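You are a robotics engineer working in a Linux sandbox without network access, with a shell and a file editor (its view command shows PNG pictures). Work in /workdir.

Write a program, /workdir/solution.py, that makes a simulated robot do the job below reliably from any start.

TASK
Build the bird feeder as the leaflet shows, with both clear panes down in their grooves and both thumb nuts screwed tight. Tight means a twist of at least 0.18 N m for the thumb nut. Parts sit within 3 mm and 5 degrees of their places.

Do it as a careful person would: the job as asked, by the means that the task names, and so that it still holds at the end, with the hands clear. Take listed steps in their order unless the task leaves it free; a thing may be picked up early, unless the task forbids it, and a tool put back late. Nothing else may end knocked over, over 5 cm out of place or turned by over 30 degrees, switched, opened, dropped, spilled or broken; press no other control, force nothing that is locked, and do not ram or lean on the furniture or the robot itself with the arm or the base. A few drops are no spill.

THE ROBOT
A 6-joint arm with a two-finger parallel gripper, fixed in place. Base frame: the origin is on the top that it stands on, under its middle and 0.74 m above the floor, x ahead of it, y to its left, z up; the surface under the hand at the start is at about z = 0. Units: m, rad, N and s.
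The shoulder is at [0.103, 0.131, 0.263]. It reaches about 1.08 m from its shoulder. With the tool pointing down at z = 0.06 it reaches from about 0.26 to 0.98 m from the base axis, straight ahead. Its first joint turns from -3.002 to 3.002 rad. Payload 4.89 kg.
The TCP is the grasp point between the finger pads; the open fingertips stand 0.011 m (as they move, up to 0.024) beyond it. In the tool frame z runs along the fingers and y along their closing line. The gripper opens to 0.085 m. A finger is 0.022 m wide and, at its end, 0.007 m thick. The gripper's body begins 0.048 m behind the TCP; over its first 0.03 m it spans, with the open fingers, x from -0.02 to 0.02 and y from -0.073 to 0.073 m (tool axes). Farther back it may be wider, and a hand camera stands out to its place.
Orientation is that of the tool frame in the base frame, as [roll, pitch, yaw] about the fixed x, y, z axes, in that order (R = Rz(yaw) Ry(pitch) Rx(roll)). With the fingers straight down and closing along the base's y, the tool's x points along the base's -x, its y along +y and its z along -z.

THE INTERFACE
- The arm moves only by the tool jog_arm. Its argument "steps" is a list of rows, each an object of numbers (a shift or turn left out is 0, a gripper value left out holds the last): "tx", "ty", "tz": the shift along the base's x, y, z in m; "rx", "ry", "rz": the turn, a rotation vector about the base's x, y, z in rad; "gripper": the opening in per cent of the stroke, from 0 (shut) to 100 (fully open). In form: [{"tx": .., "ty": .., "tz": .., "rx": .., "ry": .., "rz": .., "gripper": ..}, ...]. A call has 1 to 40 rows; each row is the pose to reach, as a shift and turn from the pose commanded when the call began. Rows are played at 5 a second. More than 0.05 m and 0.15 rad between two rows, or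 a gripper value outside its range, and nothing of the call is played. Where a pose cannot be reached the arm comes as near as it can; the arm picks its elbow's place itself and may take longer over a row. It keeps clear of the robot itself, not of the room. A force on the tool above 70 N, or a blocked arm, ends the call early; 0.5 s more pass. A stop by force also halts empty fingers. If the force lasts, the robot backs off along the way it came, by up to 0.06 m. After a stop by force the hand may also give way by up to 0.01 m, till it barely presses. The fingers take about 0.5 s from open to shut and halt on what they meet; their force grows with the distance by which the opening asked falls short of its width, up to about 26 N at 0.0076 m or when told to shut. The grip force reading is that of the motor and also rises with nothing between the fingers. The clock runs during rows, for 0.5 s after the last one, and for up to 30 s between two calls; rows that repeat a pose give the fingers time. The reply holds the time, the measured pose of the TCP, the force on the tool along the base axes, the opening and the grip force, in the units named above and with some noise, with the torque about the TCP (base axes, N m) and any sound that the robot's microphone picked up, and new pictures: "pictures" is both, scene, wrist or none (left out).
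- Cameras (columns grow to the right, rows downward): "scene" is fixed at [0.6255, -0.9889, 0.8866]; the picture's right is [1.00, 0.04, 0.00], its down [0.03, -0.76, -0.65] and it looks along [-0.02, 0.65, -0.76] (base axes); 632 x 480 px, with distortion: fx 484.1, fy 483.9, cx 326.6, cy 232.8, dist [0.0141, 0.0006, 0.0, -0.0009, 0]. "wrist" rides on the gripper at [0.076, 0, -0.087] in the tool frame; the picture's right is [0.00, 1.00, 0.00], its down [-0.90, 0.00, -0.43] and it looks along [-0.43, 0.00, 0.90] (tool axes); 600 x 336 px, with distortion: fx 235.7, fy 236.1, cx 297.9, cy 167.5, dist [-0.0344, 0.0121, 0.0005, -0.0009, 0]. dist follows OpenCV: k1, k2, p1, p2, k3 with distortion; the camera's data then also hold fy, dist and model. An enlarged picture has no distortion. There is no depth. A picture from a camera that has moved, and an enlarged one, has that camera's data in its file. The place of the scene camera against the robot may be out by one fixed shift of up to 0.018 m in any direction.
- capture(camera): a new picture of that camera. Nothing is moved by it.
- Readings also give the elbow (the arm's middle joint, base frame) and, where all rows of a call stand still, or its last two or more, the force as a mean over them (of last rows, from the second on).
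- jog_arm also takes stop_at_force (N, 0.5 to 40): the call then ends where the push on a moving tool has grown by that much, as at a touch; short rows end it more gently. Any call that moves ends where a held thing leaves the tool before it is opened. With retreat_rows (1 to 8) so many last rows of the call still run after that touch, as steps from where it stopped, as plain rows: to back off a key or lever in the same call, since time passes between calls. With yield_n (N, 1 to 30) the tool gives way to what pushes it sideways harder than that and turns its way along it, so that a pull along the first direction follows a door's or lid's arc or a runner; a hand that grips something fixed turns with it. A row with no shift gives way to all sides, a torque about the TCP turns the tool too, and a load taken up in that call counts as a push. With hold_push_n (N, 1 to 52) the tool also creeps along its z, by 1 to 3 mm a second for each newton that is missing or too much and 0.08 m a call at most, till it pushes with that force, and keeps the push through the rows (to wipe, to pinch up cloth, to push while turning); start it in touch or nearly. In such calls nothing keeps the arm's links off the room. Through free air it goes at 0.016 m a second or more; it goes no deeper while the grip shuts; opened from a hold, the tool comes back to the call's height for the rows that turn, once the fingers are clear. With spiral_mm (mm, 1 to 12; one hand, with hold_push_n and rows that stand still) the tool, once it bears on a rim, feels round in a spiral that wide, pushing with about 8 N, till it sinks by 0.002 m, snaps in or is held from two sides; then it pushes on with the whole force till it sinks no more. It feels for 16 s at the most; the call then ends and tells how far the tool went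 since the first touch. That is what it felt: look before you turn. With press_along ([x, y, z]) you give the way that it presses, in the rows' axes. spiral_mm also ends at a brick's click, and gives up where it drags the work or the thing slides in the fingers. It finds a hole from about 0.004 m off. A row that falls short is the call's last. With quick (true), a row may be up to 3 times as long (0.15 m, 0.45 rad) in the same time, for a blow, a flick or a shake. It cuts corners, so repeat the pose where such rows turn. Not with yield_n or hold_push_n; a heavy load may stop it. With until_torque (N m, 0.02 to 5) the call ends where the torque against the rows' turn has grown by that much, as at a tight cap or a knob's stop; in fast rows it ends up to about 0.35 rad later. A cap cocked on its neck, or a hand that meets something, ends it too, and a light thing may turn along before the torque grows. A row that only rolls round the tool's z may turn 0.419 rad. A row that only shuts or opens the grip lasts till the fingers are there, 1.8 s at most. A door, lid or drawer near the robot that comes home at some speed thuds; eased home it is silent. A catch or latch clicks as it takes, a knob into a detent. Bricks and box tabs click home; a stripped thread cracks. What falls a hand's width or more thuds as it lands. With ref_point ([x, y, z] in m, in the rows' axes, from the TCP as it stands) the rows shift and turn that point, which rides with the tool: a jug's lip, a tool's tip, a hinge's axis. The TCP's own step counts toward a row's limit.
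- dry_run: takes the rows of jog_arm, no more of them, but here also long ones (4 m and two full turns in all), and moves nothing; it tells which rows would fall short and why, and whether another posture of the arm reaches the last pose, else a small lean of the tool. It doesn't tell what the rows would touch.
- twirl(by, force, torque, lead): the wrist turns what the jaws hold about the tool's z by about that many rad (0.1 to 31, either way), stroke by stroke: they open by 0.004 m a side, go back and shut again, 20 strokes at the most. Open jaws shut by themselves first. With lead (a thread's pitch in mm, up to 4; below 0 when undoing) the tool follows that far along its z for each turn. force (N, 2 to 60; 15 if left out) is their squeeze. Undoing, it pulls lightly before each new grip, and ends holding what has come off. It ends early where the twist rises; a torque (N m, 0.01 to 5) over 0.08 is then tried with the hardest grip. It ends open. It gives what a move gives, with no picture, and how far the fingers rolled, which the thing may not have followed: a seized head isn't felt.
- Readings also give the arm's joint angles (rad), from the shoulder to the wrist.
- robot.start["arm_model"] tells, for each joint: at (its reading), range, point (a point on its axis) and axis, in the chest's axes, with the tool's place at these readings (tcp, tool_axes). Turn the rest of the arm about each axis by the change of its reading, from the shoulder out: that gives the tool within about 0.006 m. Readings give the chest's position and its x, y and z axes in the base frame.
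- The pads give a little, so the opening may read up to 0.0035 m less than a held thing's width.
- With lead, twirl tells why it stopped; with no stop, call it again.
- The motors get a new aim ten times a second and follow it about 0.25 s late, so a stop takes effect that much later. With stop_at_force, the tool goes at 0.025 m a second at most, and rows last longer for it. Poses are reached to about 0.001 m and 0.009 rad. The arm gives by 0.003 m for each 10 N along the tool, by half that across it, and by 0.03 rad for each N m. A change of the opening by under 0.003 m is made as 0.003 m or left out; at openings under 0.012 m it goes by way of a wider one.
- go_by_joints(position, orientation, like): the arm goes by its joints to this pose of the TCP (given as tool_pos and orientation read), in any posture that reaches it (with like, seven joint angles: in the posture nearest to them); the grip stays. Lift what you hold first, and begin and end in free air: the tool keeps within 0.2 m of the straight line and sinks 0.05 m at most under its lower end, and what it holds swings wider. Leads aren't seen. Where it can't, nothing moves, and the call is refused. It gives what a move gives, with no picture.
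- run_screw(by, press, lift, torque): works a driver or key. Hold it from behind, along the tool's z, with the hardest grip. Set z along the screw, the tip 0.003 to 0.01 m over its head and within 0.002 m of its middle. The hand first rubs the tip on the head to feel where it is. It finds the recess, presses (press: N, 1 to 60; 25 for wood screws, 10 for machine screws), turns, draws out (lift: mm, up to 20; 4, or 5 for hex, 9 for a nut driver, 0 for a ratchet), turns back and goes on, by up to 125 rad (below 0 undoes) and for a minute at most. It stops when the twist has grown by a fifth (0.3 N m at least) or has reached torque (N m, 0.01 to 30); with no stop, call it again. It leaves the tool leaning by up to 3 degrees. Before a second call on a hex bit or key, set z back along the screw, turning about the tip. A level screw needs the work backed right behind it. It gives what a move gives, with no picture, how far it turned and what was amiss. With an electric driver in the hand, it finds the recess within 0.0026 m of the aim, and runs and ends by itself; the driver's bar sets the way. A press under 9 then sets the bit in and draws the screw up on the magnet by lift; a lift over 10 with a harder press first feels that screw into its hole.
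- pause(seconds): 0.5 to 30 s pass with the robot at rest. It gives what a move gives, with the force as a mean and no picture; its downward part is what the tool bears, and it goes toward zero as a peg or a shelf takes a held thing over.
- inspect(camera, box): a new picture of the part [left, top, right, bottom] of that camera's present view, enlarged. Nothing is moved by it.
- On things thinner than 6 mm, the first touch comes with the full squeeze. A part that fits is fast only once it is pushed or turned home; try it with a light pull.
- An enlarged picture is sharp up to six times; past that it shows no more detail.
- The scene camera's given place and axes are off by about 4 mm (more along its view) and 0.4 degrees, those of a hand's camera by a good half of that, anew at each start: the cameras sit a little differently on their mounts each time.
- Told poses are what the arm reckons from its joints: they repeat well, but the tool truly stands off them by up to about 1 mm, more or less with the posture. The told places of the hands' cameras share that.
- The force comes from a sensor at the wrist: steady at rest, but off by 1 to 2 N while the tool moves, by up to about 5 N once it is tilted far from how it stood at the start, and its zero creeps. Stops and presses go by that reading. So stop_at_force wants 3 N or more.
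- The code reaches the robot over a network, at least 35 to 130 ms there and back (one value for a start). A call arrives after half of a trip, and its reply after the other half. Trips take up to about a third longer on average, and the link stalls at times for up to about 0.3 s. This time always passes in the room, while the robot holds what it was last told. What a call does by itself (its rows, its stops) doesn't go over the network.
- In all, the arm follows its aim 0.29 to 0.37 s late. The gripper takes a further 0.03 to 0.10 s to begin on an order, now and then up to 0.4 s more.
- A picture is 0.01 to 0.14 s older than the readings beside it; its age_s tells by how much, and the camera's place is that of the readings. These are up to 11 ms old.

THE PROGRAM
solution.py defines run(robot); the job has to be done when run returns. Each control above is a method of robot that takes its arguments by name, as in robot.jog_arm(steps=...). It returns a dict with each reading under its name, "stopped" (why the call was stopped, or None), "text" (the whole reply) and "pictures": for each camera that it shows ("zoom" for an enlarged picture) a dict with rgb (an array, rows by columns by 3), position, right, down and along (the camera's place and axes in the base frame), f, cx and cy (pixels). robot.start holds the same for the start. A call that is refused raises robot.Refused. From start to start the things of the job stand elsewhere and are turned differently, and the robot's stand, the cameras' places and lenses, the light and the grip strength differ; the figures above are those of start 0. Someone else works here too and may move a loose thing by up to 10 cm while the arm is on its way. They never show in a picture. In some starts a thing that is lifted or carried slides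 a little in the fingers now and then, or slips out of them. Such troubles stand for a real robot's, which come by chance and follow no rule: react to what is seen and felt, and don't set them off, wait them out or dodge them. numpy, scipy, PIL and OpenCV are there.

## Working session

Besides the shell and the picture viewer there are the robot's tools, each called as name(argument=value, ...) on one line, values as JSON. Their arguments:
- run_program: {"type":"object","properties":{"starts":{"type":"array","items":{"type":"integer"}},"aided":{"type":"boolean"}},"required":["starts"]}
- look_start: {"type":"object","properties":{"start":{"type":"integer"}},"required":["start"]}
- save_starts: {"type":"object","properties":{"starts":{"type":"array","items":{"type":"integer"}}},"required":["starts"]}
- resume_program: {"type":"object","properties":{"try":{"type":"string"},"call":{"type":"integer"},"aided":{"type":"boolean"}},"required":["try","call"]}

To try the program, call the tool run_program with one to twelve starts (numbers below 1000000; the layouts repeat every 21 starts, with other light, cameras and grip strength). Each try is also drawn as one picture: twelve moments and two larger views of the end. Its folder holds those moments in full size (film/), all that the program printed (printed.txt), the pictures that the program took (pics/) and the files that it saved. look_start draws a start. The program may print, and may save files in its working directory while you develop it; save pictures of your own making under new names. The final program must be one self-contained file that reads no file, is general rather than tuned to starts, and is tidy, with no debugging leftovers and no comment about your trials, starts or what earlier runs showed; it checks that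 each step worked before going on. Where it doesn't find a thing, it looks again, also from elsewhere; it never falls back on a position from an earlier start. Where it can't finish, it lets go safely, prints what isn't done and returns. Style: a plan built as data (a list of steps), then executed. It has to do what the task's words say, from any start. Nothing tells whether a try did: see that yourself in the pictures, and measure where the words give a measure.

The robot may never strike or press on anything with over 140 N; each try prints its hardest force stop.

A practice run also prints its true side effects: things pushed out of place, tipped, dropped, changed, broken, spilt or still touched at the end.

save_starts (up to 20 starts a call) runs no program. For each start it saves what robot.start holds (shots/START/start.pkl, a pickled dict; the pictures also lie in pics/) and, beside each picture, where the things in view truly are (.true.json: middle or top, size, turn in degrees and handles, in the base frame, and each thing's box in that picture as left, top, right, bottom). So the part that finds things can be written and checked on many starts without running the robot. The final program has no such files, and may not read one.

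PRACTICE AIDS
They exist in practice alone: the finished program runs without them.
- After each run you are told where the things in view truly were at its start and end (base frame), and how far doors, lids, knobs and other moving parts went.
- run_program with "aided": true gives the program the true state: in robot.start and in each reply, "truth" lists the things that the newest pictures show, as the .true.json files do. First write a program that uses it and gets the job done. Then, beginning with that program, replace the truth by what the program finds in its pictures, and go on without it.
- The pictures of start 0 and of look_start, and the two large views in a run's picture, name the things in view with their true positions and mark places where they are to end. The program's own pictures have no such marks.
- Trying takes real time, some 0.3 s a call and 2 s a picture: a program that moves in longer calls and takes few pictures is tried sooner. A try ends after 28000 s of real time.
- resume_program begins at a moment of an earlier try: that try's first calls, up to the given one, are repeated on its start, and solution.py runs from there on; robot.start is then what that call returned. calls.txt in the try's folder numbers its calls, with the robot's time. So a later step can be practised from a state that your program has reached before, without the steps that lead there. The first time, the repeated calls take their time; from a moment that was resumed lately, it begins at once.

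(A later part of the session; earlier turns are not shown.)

View /workdir/dev/o.png

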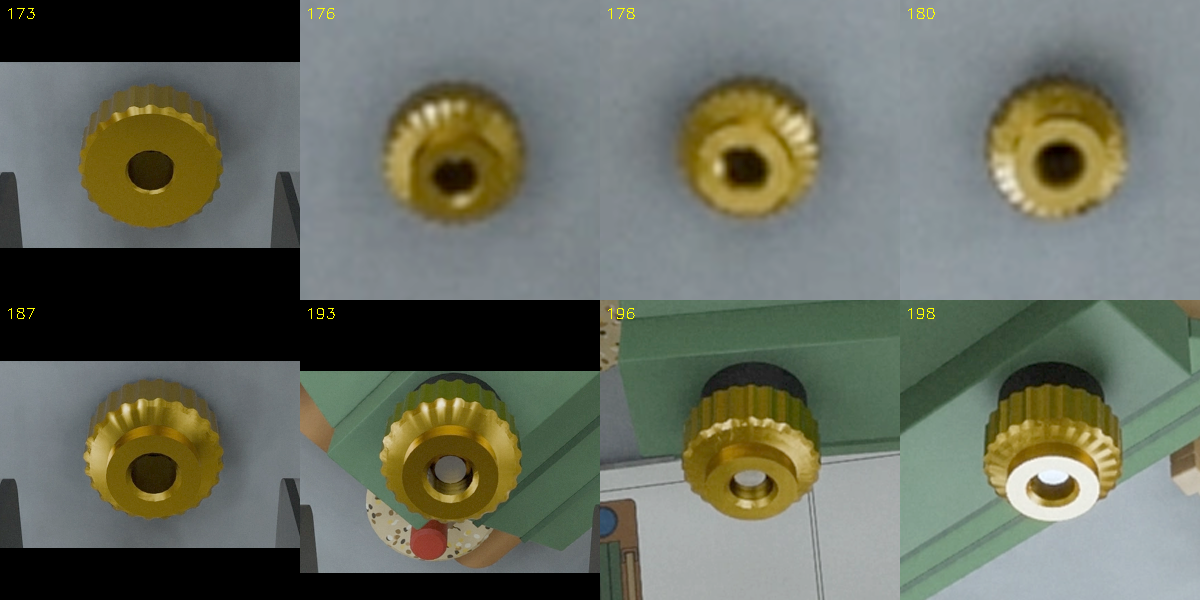

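```bash
cd /workdir; wc -l src/*.py; cat src/10_shapes.py src/20_kit.py
```

```text
   127 src/00_head.py
   185 src/10_shapes.py
   166 src/20_kit.py
   235 src/30_views.py
   177 src/35_search.py
    93 src/40_body.py
    94 src/45_arm.py
   164 src/50_bench.py
    51 src/55_plan.py
    72 src/60_routes.py
   169 src/65_grips.py
    45 src/67_shifts.py
   336 src/70_survey.py
   380 src/80_build.py
  2294 total


# ---------------------------------------------------------------- shapes

ALONG_X = np.array([[0.0, 0, 1], [1, 0, 0], [0, 1, 0]])
ALONG_Y = np.array([[1.0, 0, 0], [0, 0, -1], [0, 1, 0]])
FACES = 18
NO_SOLIDS = np.zeros((0, FACES, 4))


class Shape:
    """Convex solids and the edges that show on them. Sizes are given in mm and kept in m."""

    def __init__(self, colour=None, spacing=3.0):
        self.colour, self.spacing = colour, spacing
        self.solids = NO_SOLIDS                     # outward normal and offset of each face
        self.edges = np.zeros((0, 7))               # point, direction, signed radius of a round flank
        self.skin = np.zeros((0, 3))                # points all over the surface
        self.paint = {}                             # colour: points that show it

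    def line(self, a, b, radius=0.0):
        a, b = np.array(a, float), np.array(b, float)
        count = max(1, int(np.linalg.norm(b - a) / self.spacing + 0.37))
        points = a + (b - a) * ((np.arange(count) + 0.5) / count)[:, None]
        rest = np.tile([*unit(b - a), radius * MM], (count, 1))
        self.edges = np.vstack([self.edges, np.hstack([points * MM, rest])])
        return self

    def path(self, *points):
            self.line(a, b)
        return self

    def ring(self, centre, radius, axes=np.eye(3), count=None):
        count = count or max(16, int(2 * math.pi * radius / self.spacing))
        angles = (np.arange(count) + 0.5) * 2 * math.pi / count
        out = np.column_stack([np.cos(angles), np.sin(angles), np.zeros(count)])
        rows = [(out @ axes.T * radius + centre) * MM, np.cross(UP, out) @ axes.T, np.zeros((count, 1))]
        self.edges = np.vstack([self.edges, np.hstack(rows)])
        return self

    def prism(self, outline, low, high, axes=np.eye(3), edges=True, painted=True):
        """A convex, anticlockwise outline drawn out along the third of the axes."""
        outline = np.array(outline, float)
        foot, top = (np.column_stack([outline, np.full(len(outline), h)]) @ axes.T for h in (low, high))
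        normals = unit(np.cross(np.roll(foot, -1, 0) - foot, axes[:, 2]))
        faces = [[*n, n @ p * MM] for n, p in zip(normals, foot)]
        faces += [[*-axes[:, 2], -low * MM]] + [[*axes[:, 2], high * MM]] * (FACES - 1 - len(outline))
        self.solids = np.concatenate([self.solids, [faces]])
        middle = (foot.mean(0) + top.mean(0)) / 2
        skin = []
        for i in range(len(outline)):
            if edges:
                self.line(foot[i - 1], foot[i]).line(top[i - 1], top[i]).line(foot[i], top[i])
            across = np.linspace(foot[i - 1], foot[i], int(np.linalg.norm(foot[i] - foot[i - 1]) / 9) + 1, False)
            for rise in np.linspace(0, high - low, int((high - low) / 9) + 2):
                skin.append(across + rise * axes[:, 2])
            skin += [(across + foot.mean(0)) / 2 + rise * axes[:, 2] for rise in (0, high - low)]
        skin = np.vstack(skin)
        self.skin = np.vstack([self.skin, skin * MM])
        if painted:
            some = skin[np.random.default_rng(0).permutation(len(skin))[:40]]
            self.painted(self.colour, (middle + 0.75 * (some - middle)) * MM)
        return self

    def box(self, x, y, z, **how):
        (x0, x1), (y0, y1) = sorted(x), sorted(y)
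        return self.prism([(x0, y0), (x1, y0), (x1, y1), (x0, y1)], *z, **how)

    def cylinder(self, centre, radius, low, high, axes=np.eye(3), rims=(0, 1), flanks=True, painted=True):
        angles = np.arange(FACES - 2) * 2 * math.pi / (FACES - 2)
        outline = np.column_stack([np.cos(angles), np.sin(angles)]) * radius + centre
        self.prism(outline, low, high, axes, edges=False, painted=painted)
        ends = [axes @ (*centre, h) for h in (low, high)]
        for rim in rims:
            self.ring(ends[rim], radius, axes)
        return self.line(*ends, radius).line(*ends, -radius) if flanks else self

    def turned(self, radius, height, chamfer, **how):
        """An upright cylinder with both rims chamfered."""
        self.cylinder((0, 0), radius, chamfer, height - chamfer, **how)
        self.skin = np.vstack([self.skin, [(0, 0, 0), (0, 0, height * MM)]])
        return self

    def add(self, other, T):
        edges = np.hstack([apply(T, other.edges[:, :3]), other.edges[:, 3:6] @ T[:3, :3].T, other.edges[:, 6:]])
        self.edges = np.vstack([self.edges, edges])
        self.solids = np.concatenate([self.solids, other.solids_at(T)])
        self.skin = np.vstack([self.skin, apply(T, other.skin)])
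        for colour, points in other.paint.items():
            self.painted(colour, apply(T, points))
        return self

    def painted(self, colour, points):
        self.paint[colour] = np.vstack([self.paint.get(colour, points[:0]), points])

    @cached_property
    def bounds(self):
        return self.skin.min(0), self.skin.max(0)

    @cached_property
    def middle(self):
        return sum(self.bounds) / 2

    @cached_property
    def radius(self):
        return np.linalg.norm(self.skin - self.middle, axis=1).max()

    def footprint(self, T):
        return cv2.convexHull(apply(T, self.skin)[:, :2].astype(np.float32) * 1000)

    def solids_at(self, T):
        normals = self.solids[..., :3] @ T[:3, :3].T
        return np.concatenate([normals, (self.solids[..., 3] + normals @ T[:3, 3])[..., None]], -1)


def outline(edges, T, eye):
    """Edge points and their directions at one pose or at many, with round flanks as seen from the eye."""
    turn, radius = np.swapaxes(T[..., :3, :3], -1, -2), edges[:, 6:]
    points, along = edges[:, :3] @ turn + T[..., None, :3, 3], edges[:, 3:6] @ turn
    if not radius.any():
        return points, along
    toward = eye - points
    toward -= along * np.sum(toward * along, -1, keepdims=True)
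    near = np.minimum(abs(radius) / np.maximum(np.linalg.norm(toward, axis=-1, keepdims=True), 1e-9), 1)
    toward = unit(toward)
    return points + abs(radius) * near * toward + radius * np.sqrt(1 - near ** 2) * np.cross(along, toward), along


def crossed(eye, points, solids, grow):
    """For each solid and point, whether the way from the eye to the point runs through the grown solid."""
    room = (solids[..., 3] + grow - solids[..., :3] @ eye).astype(np.float32)[..., None]
    speed = (solids[..., :3] @ (points - eye).T).astype(np.float32)
    when = room / np.where(abs(speed) < 1e-9, np.float32(1e-9), speed)
    enter = np.where(speed <= -1e-9, when, 0).max(1)
    leave = np.where(speed > -1e-9, when, 1).min(1)
    return np.maximum(enter, 0) < np.minimum(leave, 1)


def hidden(eye, points, solids, grow=-0.3 * MM):
    """Which of the points the solids hide from the eye."""
    if not len(solids) or not len(points):
        return np.zeros(len(points), bool)
    if len(points) > 1500:
        return np.concatenate([hidden(eye, some, solids, grow) for some in np.array_split(points, 2)])
    middle = points.mean(0, keepdims=True)
    near = crossed(eye, middle, solids, np.linalg.norm(points - middle, axis=1).max() + max(grow, 0))[:, 0]
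    return crossed(eye, points, solids[near], grow).any(0)


def distances(points, solids):
    """How far each point is outside the nearest solid (never more than the true distance)."""
    if not len(solids) or not len(points):
        return np.ones(len(points))
    return (solids[..., :3] @ points.T - solids[..., 3:]).max(1).min(0)


class Relief:
    """The height of what stands on the table, on a grid, with everything made `margin` wider."""
    CELL, HALF = 4 * MM, 330

    def __init__(self, things, margin=0.0):
        self.heights = np.zeros((2 * self.HALF + 1,) * 2, np.float32)
        for thing in things:
            cells = self.cells(thing.skin)
            window = tuple(slice(max(k.min() - 1, 0), min(k.max() + 2, len(self.heights))) for k in cells)
            places = (np.moveaxis(np.mgrid[window], 0, -1) - self.HALF) * self.CELL
            for faces in thing.kind.shape.solids_at(thing.T):
                slope, rise = faces[:, :2], np.where(abs(faces[:, 2]) < 1e-6, 1e-6, faces[:, 2])
                levels = (faces[:, 3] + np.linalg.norm(slope, axis=1) * self.CELL / 2 - places @ slope.T) / rise
                top, bottom = levels[..., rise > 0].min(-1), levels[..., rise < 0].max(-1)
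                self.heights[window] = np.maximum(self.heights[window], np.where(top > bottom, top, 0))
        disc = cv2.getStructuringElement(cv2.MORPH_ELLIPSE, (2 * round(margin / self.CELL) + 1,) * 2)
        self.heights = cv2.dilate(self.heights, disc)

    def cells(self, points):
        cells = np.clip(np.rint(points[..., :2] / self.CELL).astype(int) + self.HALF, 0, 2 * self.HALF)
        return cells[..., 0], cells[..., 1]

    def under(self, points):
        return self.heights[self.cells(points)]

    def sunk(self, points):
        """How far a set of points has to rise to be above everything."""
        return np.max(self.under(points) - points[..., 2], -1)


# ---------------------------------------------------------------- the kit

def floor_shape():
    s = Shape("brown", 4).box((-160, 160), (-100, 100), (0, 18), edges=False)
    for k in (1, -1):
        s.line((-148, 100 * k, 18), (148, 100 * k, 18)).line((160 * k, -88, 18), (160 * k, 88, 18))
        s.cylinder((70 * k, 0), 3.9, 18, 168, rims=(1,), painted=False)
        s.cylinder((25 * k, 0), 3, 18, 24, rims=(1,), flanks=False, painted=False)
        s.box((54.7 * k, 60.5 * k), (-45, 45), (18, 24), painted=False)
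        s.box((79.5 * k, 85.4 * k), (-45, 45), (18, 24), painted=False)
        s.ring((128 * k, 45 * k, 18), 6.1).ring((128 * k, -45 * k, 18), 21.1)
        for j in (1, -1):
            for x, y, top in (((60.3, 82), (72.8, 78.3), 41.7), ((60.3, 82), (91.5, 97.6), 41.7),
                              ((76, 82), (78.3, 91.5), 41.7), ((60.3, 76), (78.3, 91.5), 30)):
                s.box(np.multiply(x, k), np.multiply(y, j), (18, top), painted=False)
    return s


def leaflet_shape():
    """The leaning sheet with its printed grid, and the room behind it."""
    s = Shape(spacing=10)
    rise = np.array([0, math.sin(30 * DEG), math.cos(30 * DEG)])
    s.prism([(0.5, 0), (190, 0), (154, 266)], -213, 213, ALONG_X, edges=False, painted=False)
    lines = [((-213, v), (213, v)) for v in (0, 7, 96, 186, 274, 307)]
    lines += [((u, 0), (u, 307)) for u in (-213, 213)] + [((u, 7), (u, 274)) for u in (-205, -123, 41, 205)]
    lines += [((u, 96), (u, 274)) for u in (-41, 123)]
    for ends in lines:
        s.line(*[(u, 0, 0) + rise * v for u, v in ends])
    return s


def gable_shape():
    """The grooves are in the face toward +y."""
    s = Shape("wood").prism([(-50, 0), (50, 0), (50, 85), (14, 110), (-14, 110), (-50, 85)], -9, 9, ALONG_Y)
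    for k in (1, -1):
        near, far = (33.8 * k, 96.3), (38.2 * k, 93.2)
        s.path((near[0], 9, 20), *[(x, y, z) for (x, z), y in ((near, 9), (near, 4), (far, 4), (far, 9))],
               (far[0], 9, 20))
    return s.ring((0, 0, 110), 4.4)


def roof_shape():
    s = Shape("green").box((-95, 95), (-14, 14), (38.3, 58))
    s.prism([(14, 38.3), (68, 0), (70.2, 7.2), (14, 45.5)], -95, 95, ALONG_X, edges=False)
    s.prism([(-68, 0), (-14, 38.3), (-14, 45.5), (-70.2, 7.2)], -95, 95, ALONG_X, edges=False)
    for k in (1, -1):
        s.path((95, 14 * k, 45.5), (95, 70.2 * k, 7.2), (-95, 70.2 * k, 7.2), (-95, 14 * k, 45.5), (95, 14 * k, 45.5))
        s.ring((70 * k, 0, 58), 4.4)
    return s


def perch_rack_shape():
    s = Shape("wood").box((-55, 55), (-40, 40), (0, 4))
    for x in ((-55, -45), (45, 55)):
        for y in ((-40, -28.3), (-15.7, 15.7), (28.3, 40)):
            s.box(x, y, (4, 21.3))
    return s


def peg_block_shape():
    return Shape("wood").box((-45, 45), (-20, 20), (0, 25)).ring((24, 0, 25), 7.3).ring((-24, 0, 25), 7.3)


def stand_shape():
    s = Shape("wood").box((-45, 45), (-95, 95), (0, 6))
    for slot, half in ((-72, 9.8), (-15, 9.8), (35, 2.3), (75, 2.3)):
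        for k in (1, -1):
            s.box((-45, 45), (slot + k * half, slot + k * (half + 6.8)), (6, 26), painted=False)
    return s


def round_shapes():
    perch, peg = Shape("wood").turned(6, 150, 1.2, rims=()), Shape("red", 2).turned(6, 80, 1.2)
    dish = Shape("blue").cylinder((0, 0), 24.8, 17, 33.7).cylinder((0, 0), 20.6, 0, 17, rims=(0,))
    roll, washer = Shape("wood", 1.5).turned(23.1, 45, 2), Shape("black", 1.5).turned(11, 9, 0.15)
    nut = Shape("brass", 1.5).cylinder((0, 0), 13.5, 5.8, 15.2, rims=(0,)).cylinder((0, 0), 8, 0, 6, painted=False)
    rings = ((perch, 4.8, (0, 150)), (peg, 4.9, (0, 80)), (dish, 21.6, (33.7,)), (roll, 7.6, (1.9, 43.1)),
             (washer, 4.45, (0.6, 8.4)), (nut, 12.65, (16,)), (nut, 4.8, (0, 16)))
    for shape, radius, heights in rings:
        for height in heights:
            shape.ring((0, 0, height), radius)
    return perch, dish, peg, roll, washer, nut


@dataclass
class Pinch:
    """Where the fingers may close on a part, in mm."""
    point: tuple
    width: float
    depth: float                # how far the fingertips may go beyond the point
    axis: tuple = (0, 1, 0)


@dataclass(eq=False)
class Kind:
    """A sort of thing. Its origin is under its middle when its z is up."""
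    name: str
    shape: Shape
    turns: int = 2              # it looks the same at this many turns about z; 0 if it is round
    pinches: tuple = ()         # the best first
    lies: tuple = ((0, 0),)     # roll and pitch at which it can rest, the usual one first
    flips: bool = False         # it looks the same upside down
    propped: int = 0            # so many of its lies need its holder
    holds: tuple = ()           # (kind, pose) of what a holder comes with

    @cached_property
    def rests(self):
        """For each of its lies, its pose on the table with its middle over the origin."""
        turns = Rotation.from_euler("xy", self.lies, degrees=True).as_matrix()
        return [pose([*-(R @ self.shape.middle)[:2], -np.min(self.shape.skin @ R[2])], R) for R in turns]

    @cached_property
    def likes(self):
        """The turns after which it looks the same."""
        turns = [flat(yaw=yaw) for yaw in np.linspace(0, 2 * math.pi, self.turns or 24, endpoint=False)]
        over = pose(2 * self.shape.middle, rot((math.pi, 0, 0)))
        return np.array(turns + [T @ over for T in turns] * self.flips)

    @cached_property
    def lookalikes(self):
        """The turns after which it fills about the same box."""
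        size, middle = np.ptp(self.shape.skin, axis=0), pose(self.shape.middle)
        return np.array([middle @ pose(turn=R) @ inverse(middle) for R in Rotation.create_group("O").as_matrix()
                         if np.allclose(abs(R) @ size, size, rtol=0.15)])

    def nearest(self, T, like):
        """Of the poses in which it looks as at T, the one turned nearest to `like`."""
        T = min(T @ self.likes, key=lambda U: apart(U, like)[1])
        return T if self.turns else T @ flat(yaw=yaw_of(inverse(T) @ like))


def along_z(width, depth, *heights):
    return tuple(Pinch((0, 0, height), width, depth) for height in heights)


UPRIGHT, LYING, ON_ITS_SIDE, UPSIDE_DOWN = (0, 0), (0, 90), (90, 0), (180, 0)
ROUND = dict(zip(("perch", "dish", "peg", "roll", "washer", "nut"), round_shapes()))

WEDGE = Kind("seed wedge", Shape("wood").prism([(-20, 0), (20, 0), (20, 12), (0, 26), (-20, 12)], -45, 45, ALONG_X), 2,
             (Pinch((22, 0, 7.5), 40, 4), Pinch((0, 0, 7.5), 40, 4), Pinch((20, 0, 13), 26, 6, UP),
              *(Pinch((22, 0, 6), 41.5, 4, (0, 1, 0.18 * k)) for k in (1, -1))),
             (UPRIGHT, LYING, ON_ITS_SIDE, (145, 0)))
PERCH = Kind("perch", ROUND["perch"], 0, along_z(12, 8, 75, 45, 20), (LYING,), True)
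DISH = Kind("water dish", ROUND["dish"], 0, along_z(50, 8, 26, 21) + along_z(41, 4, 7), (UPRIGHT, LYING, UPSIDE_DOWN))
PEG = Kind("suet peg", ROUND["peg"], 0, along_z(12, 10, 68, 45), (UPRIGHT, LYING), True, 1)
ROLL = Kind("suet roll", ROUND["roll"], 0, along_z(46, 11, 30), (UPRIGHT, LYING), True)
GABLE = Kind("gable", gable_shape(), 1,
             (Pinch((0, 0, 98), 18, 10), *(Pinch((k * x, 0, z), 18, 10) for x, z in ((38, 76), (38, 40), (38, 14))
                                           for k in (1, -1)), Pinch((0, 0, 12), 18, 10)),
             (UPRIGHT, LYING, (0, -90), ON_ITS_SIDE, (-90, 0)))
PANE = Kind("pane", Shape("glass").box((-65, 65), (-1.5, 1.5), (0, 76)), 2,
            (Pinch((0, 0, 66), 3, 10), Pinch((45, 0, 62), 3, 10), Pinch((53, 0, 38), 3, 10),
             Pinch((0, 0, 38), 76, 1.2, UP), Pinch((30, 0, 38), 76, 1.2, UP)), (UPRIGHT, LYING, ON_ITS_SIDE), True, 2)
ROOF = Kind("roof", roof_shape(), 2, (Pinch((0, 0, 52), 28, 5), Pinch((35, 0, 52), 28, 5)))
WASHER = Kind("washer", ROUND["washer"], 0, along_z(22, 5, 6.5), (UPRIGHT, LYING), True)
NUT = Kind("thumb nut", ROUND["nut"], 0, along_z(27, 5, 11, 8), (UPRIGHT, LYING, UPSIDE_DOWN))

FLOOR = Kind("feeder floor", floor_shape())
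LEAFLET = Kind("leaflet", leaflet_shape(), 1)
PEG_BLOCK = Kind("peg block", peg_block_shape(), holds=tuple((PEG, flat(x * MM, 0, 5 * MM)) for x in (24, -24)))
PERCH_RACK = Kind("perch rack", perch_rack_shape(),
                  holds=tuple((PERCH, flat(0, y * MM, 14 * MM) @ PERCH.rests[0]) for y in (22, -22)))
STAND = Kind("gable stand", stand_shape(), 1, holds=tuple(
    (kind, flat(0, y * MM, 6 * MM)) for kind, y in ((GABLE, -72), (GABLE, -15), (PANE, 35), (PANE, 75))))
```

```bash
cd /workdir; cat src/30_views.py src/35_search.py
```

```text
# ---------------------------------------------------------------- pictures

# Hue and its spread in degrees, then the least and the most depth of colour.
COLOURS = {"brown": (47, 8, 0.28, 0.9), "wood": (62, 11, 0.13, 0.65), "red": (14, 14, 0.65, 9),
           "blue": (-138, 22, 0.25, 9), "green": (132, 25, 0.2, 9), "brass": (75, 14, 0.7, 9),
           "glass": (-175, 35, 0.07, 0.25)}
TONES = np.array([[0.3, 1, 0], [0.5, -1, 1], [0.2, 0, -1]], np.float32)     # brightness and two colour differences


def ramp(values, none, full):
    return np.clip((values - none) / (full - none), 0, 1)


def told_place(picture):
    left, _, right = np.linalg.svd(np.column_stack([picture[name] for name in ("right", "down", "along")]))
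    return pose(picture["position"], left @ right)


class Mount:
    """How a camera sits on what carries it: as told, and the correction that has been found for that."""

    def __init__(self, told):
        self.told, self.twist = told, np.zeros(6)


class View:
    """A picture with its camera. `screens` are the solids of the robot that block its sight."""

    def __init__(self, picture, mount, carrier, screens):
        self.told, self.mount, self.screens = carrier @ mount.told, mount, screens
        self.focal = np.array([picture["f"], picture.get("fy", picture["f"])], float)
        self.middle = np.array([picture["cx"], picture["cy"]], float) - 0.5
        self.dist = np.array(picture.get("dist", np.zeros(5)), float)
        self.rgb = np.ascontiguousarray(picture["rgb"])
        self.size = np.array(self.rgb.shape[1::-1])
        self.maps, self.news = {}, 1.0

    @property
    def camera(self):
        return twisted(self.told, self.mount.twist)

    @property
    def eye(self):
        return self.camera[:3, 3]

    def project(self, points):
        """Pixels of the points, and whether they lie in the picture."""
        local = apply(inverse(self.camera), points)
        depth = np.maximum(local[..., 2], 0.005)
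        x, y = local[..., 0] / depth, local[..., 1] / depth
        if self.dist.any():
            k1, k2, p1, p2, k3 = self.dist
            r = np.minimum(x * x + y * y, 4)
            gain = 1 + r * (k1 + r * (k2 + r * k3))
            x, y = x * gain + 2 * p1 * x * y + p2 * (r + 2 * x * x), y * gain + 2 * p2 * x * y + p1 * (r + 2 * y * y)
        pixels = np.stack([x, y], -1) * self.focal + self.middle
        return pixels, (local[..., 2] > 0.02) & np.all((pixels > 1) & (pixels < self.size - 2), -1)

    def on_level(self, pixels, height):
        """Where the rays through the pixels meet a level plane."""
        plain = (np.reshape(pixels, (-1, 1, 2)) - self.middle) / self.focal
        plain = cv2.undistortPoints(plain, np.eye(3), self.dist).reshape(-1, 2)
        rays = np.column_stack([plain, np.ones(len(plain))]) @ self.camera[:3, :3].T
        return self.eye + rays * (height - self.eye[2]) / np.minimum(rays[:, 2:], -1e-3)

    def sees(self, points, solids=()):
        seen = self.project(points)[1]
        seen[seen] = ~hidden(self.eye, points[seen], self.screens, grow=1.5 * MM)
        seen[seen] = ~hidden(self.eye, points[seen], solids)
        return seen

    def blurred(self, blur):
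        if blur not in self.maps:
            self.maps[blur] = cv2.GaussianBlur(self.rgb.astype(np.float32), (0, 0), blur) + 14
        return self.maps[blur]

    def tones(self):
        """The picture as log brightness and two log colour ratios, which shade and exposure hardly change."""
        return np.log(self.blurred(0.8)) @ TONES

    def share(self, colour):
        """How much each pixel is of that colour, judged against the grey of the table."""
        if "hue" not in self.maps:
            tones = self.tones()
            some = tones[::3, ::3].reshape(-1, 3)
            some = some[some[:, 0] > min(math.log(60), np.median(some[:, 0]))]
            grey = np.array([np.median(some[:, 0]), 0, 0])
            for within in (0.3, 0.15, 0.08):
                near = some[np.linalg.norm(some[:, 1:] - grey[1:], axis=1) < within]
                grey = np.median(near, 0) if len(near) > 200 else grey
            light, red, yellow = np.moveaxis(tones - grey.astype(np.float32), -1, 0)
            self.maps.update(light=light, hue=np.arctan2(yellow, red) / DEG, depth=np.hypot(red, yellow))
        if colour not in self.maps:
            if colour == "black":
                share = ramp(self.maps["light"], -0.4, -0.75) * ramp(self.maps["depth"], 0.3, 0.15)
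            else:
                hue, spread, least, most = COLOURS[colour]
                share = ramp(abs(wrap(self.maps["hue"] - hue, 360)), spread * 1.7, spread)
                share *= ramp(self.maps["depth"], least / 2, least) * ramp(self.maps["depth"], most * 1.4, most)
            self.maps[colour] = share.astype(np.float32)
        return self.maps[colour]

    def beside(self, things, colour):
        """This view with the edges of known things left out, and that colour counting for little on them."""
        view, share, news = copy.copy(self), self.share(colour).copy(), np.ones(self.size[::-1], np.float32)
        solids = np.concatenate([thing.solids for thing in things])
        for thing in things:
            points, along = outline(thing.kind.shape.edges, thing.T, self.eye)
            seen = self.sees(points, solids)
            if seen.any():
                ends = points[seen, None] + along[seen, None] * np.array([[-2 * MM], [2 * MM]])
                cv2.polylines(news, np.rint(self.project(ends)[0]).astype(np.int32), False, 0.0, 4)
                if thing.kind.shape.colour == colour:
                    hull = cv2.convexHull(np.rint(self.project(thing.skin)[0]).astype(np.int32))
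                    share = np.minimum(share, cv2.fillConvexPoly(np.ones_like(share), hull, 0.5))
        view.maps, view.news = {"hue": None, colour: share}, news
        return view

    def edginess(self, spread):
        """For eight directions, how clear an edge runs that way within `spread` pixels."""
        if ("edges", spread) not in self.maps:
            tones = self.tones()
            across, down = (cv2.Sobel(tones, cv2.CV_32F, *way, scale=1 / 8) for way in ((1, 0), (0, 1)))
            xx, xy, yy = (np.sum(a * b, -1) for a, b in ((across, across), (across, down), (down, down)))
            strength, twice = self.news * (xx + yy) / (xx + yy + 0.04 ** 2), np.arctan2(2 * xy, xx - yy)
            disc = cv2.getStructuringElement(cv2.MORPH_ELLIPSE, (2 * spread + 1,) * 2)
            maps = [strength * np.maximum(-np.cos(twice - k * math.pi / 4), 0) ** 2 for k in range(8)]
            maps = np.array([cv2.GaussianBlur(cv2.dilate(m, disc), (0, 0), 0.5 + spread / 2) for m in maps])
            self.maps["edges", spread] = (maps - 0.5 * np.roll(maps, 4, 0)).astype(np.float16)
        return self.maps["edges", spread]

    def cells(self, points):
        """Row and column of each point, held within the picture."""
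        pixels = np.clip(np.rint(self.project(points)[0]), 0, self.size - 1).astype(int)
        return pixels[..., 1], pixels[..., 0]

    def directions(self, points, along):
        """Which of the eight directions each edge takes in the picture."""
        tangent = self.project(points + along * 1e-4)[0] - self.project(points)[0]
        return np.rint(np.arctan2(tangent[..., 1], tangent[..., 0]) * 8 / math.pi).astype(int) % 8

    def pixels_for(self, length, place):
        """About how many pixels a length takes at that place, as a power of two."""
        return int(2 ** np.clip(round(math.log2(length * self.focal[0] / math.dist(place, self.eye))), 0, 4))

    def edge_offsets(self, points, along, reach):
        """Looks for an edge across each point, up to `reach` m to either side.

        Returns its offset (m), how clear it is, how squarely it is seen, the direction in space that the offset
        measures, and the pixels to a metre.
        """
        pixels = self.project(points)[0]
        slope = np.stack([(self.project(points + step * 1e-5)[0] - pixels) / 1e-5 for step in np.eye(3)], -1)
        tangent = np.einsum("nij,nj->ni", slope, along)
        length = np.linalg.norm(tangent, axis=1)
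        tangent = unit(tangent)
        normal = tangent[:, ::-1] * [1, -1]
        measure = np.einsum("ni,nij->nj", normal, slope)
        scale = np.linalg.norm(measure, axis=1)
        span = np.maximum(reach * scale, 2.0)[:, None]
        stride = 0.5 if np.median(span) < 8 else 1.0
        count = int(min(np.percentile(span, 80), 60) / stride) + 3
        steps = np.arange(-count, count + 1) * stride
        picture, profile = self.blurred(0.8 if stride < 1 else 1.3), 0
        for aside in (-2, 0, 2):
            at = ((pixels + tangent * aside)[:, None] + normal[:, None] * steps[:, None]).astype(np.float32)
            profile = profile + cv2.remap(picture, at, None, cv2.INTER_LINEAR, borderMode=cv2.BORDER_REPLICATE)
        rises = (profile[:, 2:] - profile[:, :-2]) / (2 * stride)
        change = np.linalg.norm(rises / profile.mean(1, keepdims=True) @ TONES, axis=-1)
        contrast = np.linalg.norm(rises[:, 1:-1] / profile[:, 2:-2] @ TONES, axis=-1)
        before, here, after = change[:, :-2], change[:, 1:-1], change[:, 2:]
        steps, strength = steps[2:-2], contrast ** 2 / (contrast ** 2 + 0.03 ** 2)
        worth = strength * np.exp(-(steps / span) ** 2) * ((here >= before) & (here > after) & (abs(steps) <= span))
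        best = np.arange(len(points)), worth.argmax(1)
        bend = np.minimum(before[best] + after[best] - 2 * here[best], -1e-6)
        offset = steps[best[1]] + stride * np.clip((before[best] - after[best]) / (2 * bend), -0.5, 0.5)
        clear = ramp(strength[best], 0.1, 0.7) * (worth[best] > 0.03)
        return offset / scale, clear, np.minimum(length / scale * 1.5, 1), measure / scale[:, None], scale


@dataclass
class Fit:
    T: np.ndarray
    match: float            # share of the edges in sight that were found where the pose puts them
    count: int              # edge points in sight
    colour: float = 0.0     # how much more of the thing's colour lies on it than around it

    @property
    def score(self):
        return self.match + self.colour


def fit(shape, T, views, freedom, reach=4 * MM, others=NO_SOLIDS, frame=None, mount=None, play=np.zeros(6)):
    """Moves a shape from the pose T onto the edges in the views.

    `freedom` is its leeway in the axes of `frame` (its own if left out); `others` are solids that may hide it.
    With `mount`, that camera's seat is fitted too, with the leeway `play`. Shading makes round flanks look a little
    wider or narrower than they are, so each view gets a free swell for them.
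    """
    frame = T if frame is None else frame
    local, seat = inverse(frame) @ T, mount.twist if mount else None
    spread = np.maximum(np.concatenate([freedom, play, np.full(len(views), 0.5 * MM)]), 1e-8)
    state, sight = np.zeros(len(spread)), [None] * len(views)
    for turn, reach in enumerate([reach] * 2 + [max(reach * 0.7 ** k, 0.8 * MM) for k in range(1, 9)]):
        rows = []
        for i, view in enumerate(views):
            if turn % 4 == 0:
                solids = np.concatenate([shape.solids_at(T), others])
                sight[i] = thinned(shape.edges[view.sees(outline(shape.edges, T, view.eye)[0], solids)], 2500)
            if len(sight[i]):
                points, along = outline(sight[i], T, view.eye)
                offset, clear, facing, measure, scale = view.edge_offsets(points, along, reach)
                moves = [sign * part @ F[:3, :3] for sign, F in ((1, T @ inverse(local)), (-1, view.camera))
                         for part in (measure, np.cross(points - F[:3, 3], measure))]
                outward = unit(points - apply(T, sight[i][:, :3])) * (sight[i][:, 6:] != 0)
                moves.append(np.outer(np.sum(outward * measure, 1), np.arange(len(views)) == i))
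                rows.append(np.column_stack([offset, clear, facing, 0.08 * MM + 0.4 / scale, *moves]))
        if not rows:
            return Fit(T, 0.0, 0)
        rows = np.vstack(rows)
        (offset, clear, facing, noise), moves = rows[:, :4].T, rows[:, 4:] * spread
        change = np.zeros(len(spread))
        for _ in range(4):
            miss = (offset - moves @ change) / (noise + reach / 4)
            trust = clear * facing / (1 + miss ** 2) ** 2 / (3 * noise) ** 2
            change = np.linalg.solve(moves.T * trust @ moves + np.eye(len(spread)),
                                     moves.T @ (trust * offset) - state / spread)
        state[:12] += (change * spread)[:12]
        T = twisted(frame, state[:6]) @ local
        if mount:
            mount.twist = seat + state[6:12]
    found = clear * ramp(abs(offset - moves @ change) / noise, 3, 1.5)
    return Fit(T, float(np.average(found, weights=facing + 1e-9)), len(rows))


# ---------------------------------------------------------------- finding things

ON_TABLE = leeway(10, 10, 0, 0, 0, 5)
ANYHOW = leeway(5, 5, 5, 8, 8, 8)


def sure(found):
    """Whether a fit shows the thing: by edges and colour together, or by many edges alone."""
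    return found.count > 70 and (found.match > 0.42 and found.score > 1.1
                                 or found.match > 0.5 + 4 / math.sqrt(found.count))


def plain(found):
    """Whether a fit leaves no need to look farther."""
    return sure(found) and found.match > 0.58


def surround(skin):
    """Points on the table just outside a thing."""
    ways = np.array([heading(a) for a in np.arange(24) * 15 * DEG])
    corners = skin[np.argmax(skin @ ways.T, 0)] * [1, 1, 0] + ways * 7 * MM
    return np.vstack([corners + (np.roll(corners, 1, 0) - corners) * k for k in (0, 0.33, 0.67)])


def likeness(shape, T, views, others, offsets=np.zeros((1, 3)), slack=2 * MM):
    """How well the shape's edges and its colours agree with the views, at T moved by each of the offsets."""
    solids = np.concatenate([shape.solids_at(T), others])
    around = surround(apply(T, shape.skin))
    total, weights = np.zeros((2, len(offsets))), 0.0
    for view in views:
        points, along = outline(thinned(shape.edges, 160), T, view.eye)
        seen = view.sees(points, solids)
        if seen.sum() < 12:
            continue
        points, along = points[seen], along[seen]
        edges = view.edginess(view.pixels_for(slack, points.mean(0)))
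        edges = edges[(view.directions(points, along), *view.cells(points + offsets[:, None]))].mean(1, dtype=float)
        colours = []
        for colour, paint in shape.paint.items():
            inside, outside = apply(T, thinned(paint, 40)), around[view.sees(around, solids)]
            inside = inside[view.sees(inside, others)]
            if len(inside) > 4 and (colour != "glass" or len(shape.paint) == 1):
                shares = [view.share(colour)[view.cells(p + offsets[:, None])].sum(1) / max(len(p), 1)
                          for p in (inside, outside)]
                colours.append(shares[0] - shares[1])
        weight = seen.mean() * min(view.focal[0] / math.dist(points.mean(0), view.eye), 1000)
        total += weight * np.array([edges, np.mean(colours, 0) if colours else edges])
        weights += weight
    return total / max(weights, 1e-9)


def spots(shape, views, others, centre, radius, most):
    """Places near the centre where the views show the shape's colour."""
    size = np.ptp(shape.skin[:, :2], axis=0).min()
    step = float(np.clip(size / 5, 5 * MM, 15 * MM))
    grid = square(radius + size, step) + [*centre[:2], shape.paint[shape.colour][:, 2].mean()]
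    points = grid.reshape(-1, 3)
    shown, looks = np.zeros(len(points)), np.zeros(len(points))
    for view in views:
        seen = view.project(points)[1]
        share = view.share(shape.colour)[view.cells(points)] * seen
        tinted = share > 0.2
        behind = view.eye + (points[tinted] - view.eye) * view.eye[2] / (view.eye[2] - points[0, 2])
        seen[tinted] = view.sees(behind, others)
        weight = seen / np.linalg.norm(points - view.eye, axis=1) ** 2
        shown, looks = shown + share * weight, looks + weight
    shown = (shown / np.maximum(looks, 1e-9)).reshape(grid.shape[:2])
    shown = ndimage.gaussian_filter(shown, size / 4 / step) - 0.7 * ndimage.gaussian_filter(shown, size / step)
    within = np.linalg.norm(grid[..., :2] - centre[:2], axis=-1) < radius + size / 2
    peaks = np.argwhere((shown == ndimage.maximum_filter(shown, 5)) & (shown > 0.05) & within)
    return [grid[i, j] * [1, 1, 0] for i, j in sorted(peaks, key=lambda p: -shown[tuple(p)])[:most]]


def match_near(shape, yaws, views, others, place, radius):
    """The best fit of the shape, upright on the table and turned by one of the yaws, around a place."""
    around = place + square(radius + shape.radius / 2, radius + shape.radius / 2).reshape(-1, 3) + UP * 0.01
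    views = sorted((view for view in views if view.sees(around, others).any()),
                   key=lambda view: math.dist(view.eye, place) + (not view.sees(around[4:5], others)[0]))[:4]
    step, pitch = max(2.5 * MM, radius / 7), yaws[1] - yaws[0] if len(yaws) > 1 else 0.0
    while True:
        offsets, trials = square(radius, step).reshape(-1, 3), []
        for yaw in yaws:
            score = likeness(shape, flat(*place, yaw), views, others, offsets, step * 0.7).sum(0)
            trials.append((score.max(), place + offsets[score.argmax()], yaw))
        _, place, yaw = max(trials, key=lambda trial: trial[0])
        if step < 4.5 * MM:
            break
        radius, step, yaws = 3.5 * step, step / 3, np.unique(yaw + pitch * np.linspace(-1, 1, 5))
    found = fit(shape, flat(*place, yaw), views, ON_TABLE, max(1.5 * step, 4 * MM), others)
    found.colour = likeness(shape, found.T, views, others)[1, 0]
    return found


def search(shape, turns, views, others, centre, radius, most=6):
    """Fits of the shape upright on the table within the radius of the centre, the best first."""
    size = np.linalg.norm(shape.skin[:, :2], axis=1).max()
    yaws = np.arange(0, 2 * math.pi / turns, max(7 * MM / size, 5 * DEG)) if turns else [0.0]
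    fits = [match_near(shape, yaws, views, others, place, max(0.55 * size, 12 * MM))
            for place in spots(shape, views, others, centre, radius, most)]
    return sorted(fits, key=lambda found: -found.score)


class Tumble:
    """Searches for a part that may lie any way on the table or on other things."""
    random = np.random.default_rng(0)

    def __init__(self, kind, views, things):
        self.kind, self.shape = kind, kind.shape
        # It lies on top of all things, or under the eaves, or on the bare table close beside something.
        self.top, self.ground = Relief(things), Relief([thing for thing in things if thing.skin[:, 2].min() < 0.06])
        self.ground.heights = ndimage.minimum_filter(self.ground.heights, 3)
        self.views = [view.beside(things, kind.shape.colour) for view in views]

    def dropped(self, places, turns):
        """Poses with the part's middle over the places, set down on the nearest of the levels."""
        poses = np.tile(np.eye(4), (len(places), 1, 1))
        poses[:, :3, :3], poses[:, :3, 3] = turns, places - turns @ self.shape.middle
        skin = thinned(self.shape.skin, 90) @ turns.swapaxes(1, 2) + poses[:, None, :3, 3]
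        rises = np.array([self.top.sunk(skin), self.ground.sunk(skin), -skin[..., 2].min(1)])
        poses[:, 2, 3] += np.choose(abs(rises).argmin(0), rises)
        return poses

    def scores(self, poses, slack):
        edges, paint = thinned(self.shape.edges, 48), thinned(self.shape.paint[self.shape.colour], 16)
        inside = paint @ poses[:, :3, :3].swapaxes(1, 2) + poses[:, None, :3, 3]
        total, looks = np.zeros(len(poses)), np.zeros(len(poses))
        for view in self.views:
            points, along = outline(edges, poses, view.eye)
            seen = view.project(inside)[1].mean(1)
            maps = view.edginess(view.pixels_for(slack, np.median(poses[:, :3, 3], 0)))
            score = maps[(view.directions(points, along), *view.cells(points))].mean(1, dtype=float)
            total += seen ** 4 * (score + 0.4 * view.share(self.shape.colour)[view.cells(inside)].mean(1))
            looks += seen ** 4
        return total / np.maximum(looks, 2)

    def scatter(self, centre, radius, count):
        """Random poses, most of them where the views show the part's colour."""
        places = (square(radius, max(radius / 90, 4 * MM)) + centre * [1, 1, 0]).reshape(-1, 3)
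        places = np.vstack([places + np.outer(level.under(places) + 8 * MM, UP) for level in (self.top, self.ground)])
        places = places[places[:, 2] < 0.2]
        seen = np.array([view.project(places)[1] for view in self.views])
        shown = np.array([view.share(self.shape.colour)[view.cells(places)] for view in self.views])
        chance = ((seen * shown).sum(0) / np.maximum(seen.sum(0), 2)) ** 3
        chance += 0.02 * np.exp(-np.sum((places - centre)[:, :2] ** 2, 1) / 0.1 ** 2)
        places = self.random.choice(places, count, p=chance / chance.sum())
        places += self.random.normal(0, self.shape.radius / 3, (count, 3))
        rests = self.random.choice(np.array(self.kind.rests)[:, :3, :3], count)
        tilts = self.random.normal(0, 1, (count, 3)) * self.random.choice([0, 0, 0.15, 0.6], (count, 1))
        yaws = np.outer(self.random.uniform(0, 2 * math.pi, count), UP)
        return self.dropped(places, (Rotation.from_rotvec(tilts) * Rotation.from_rotvec(yaws)).as_matrix() @ rests)

    def climb(self, poses, slack, tries):
        """Each pose moved to the best of some random ones around it, the best first."""
        poses = np.repeat(poses, tries, 0)
        moved = (np.arange(len(poses)) % tries > 0)[:, None]
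        shifts, turns = self.random.normal(0, slack, (2, len(poses), 3)) * moved
        turns[:, :2] *= self.random.random((len(poses), 1)) < 0.5
        turns = Rotation.from_rotvec(turns * 1.3 / self.shape.radius).as_matrix() @ poses[:, :3, :3]
        poses = self.dropped(poses[:, :3, :3] @ self.shape.middle + poses[:, :3, 3] + shifts, turns)
        scores = np.concatenate([self.scores(part, slack) for part in np.array_split(poses, len(poses) // 3000 + 1)])
        best = scores.reshape(-1, tries).argmax(1) + np.arange(0, len(poses), tries)
        return poses[best[np.argsort(-scores[best])]]

    def candidates(self, centre, radius, most=6):
        """The likeliest poses that differ from one another."""
        slack = min(self.shape.radius / 4, 9 * MM)
        poses = self.climb(self.scatter(centre, radius, 24000), slack, 1)
        for count, share in ((600, 1), (400, 1), (300, 0.7), (200, 0.5), (120, 0.35), (80, 0.25), (60, 0.2)):
            poses = self.climb(poses[:count], max(slack * share, 1.2 * MM), 12)
        chosen = []
        for T in poses:
            gaps = (apart(self.kind.nearest(T, U), U) for U in chosen)
            if len(chosen) < most and all(distance > 5 * MM or angle > 8 * DEG for distance, angle in gaps):
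                chosen.append(T)
        return chosen
```

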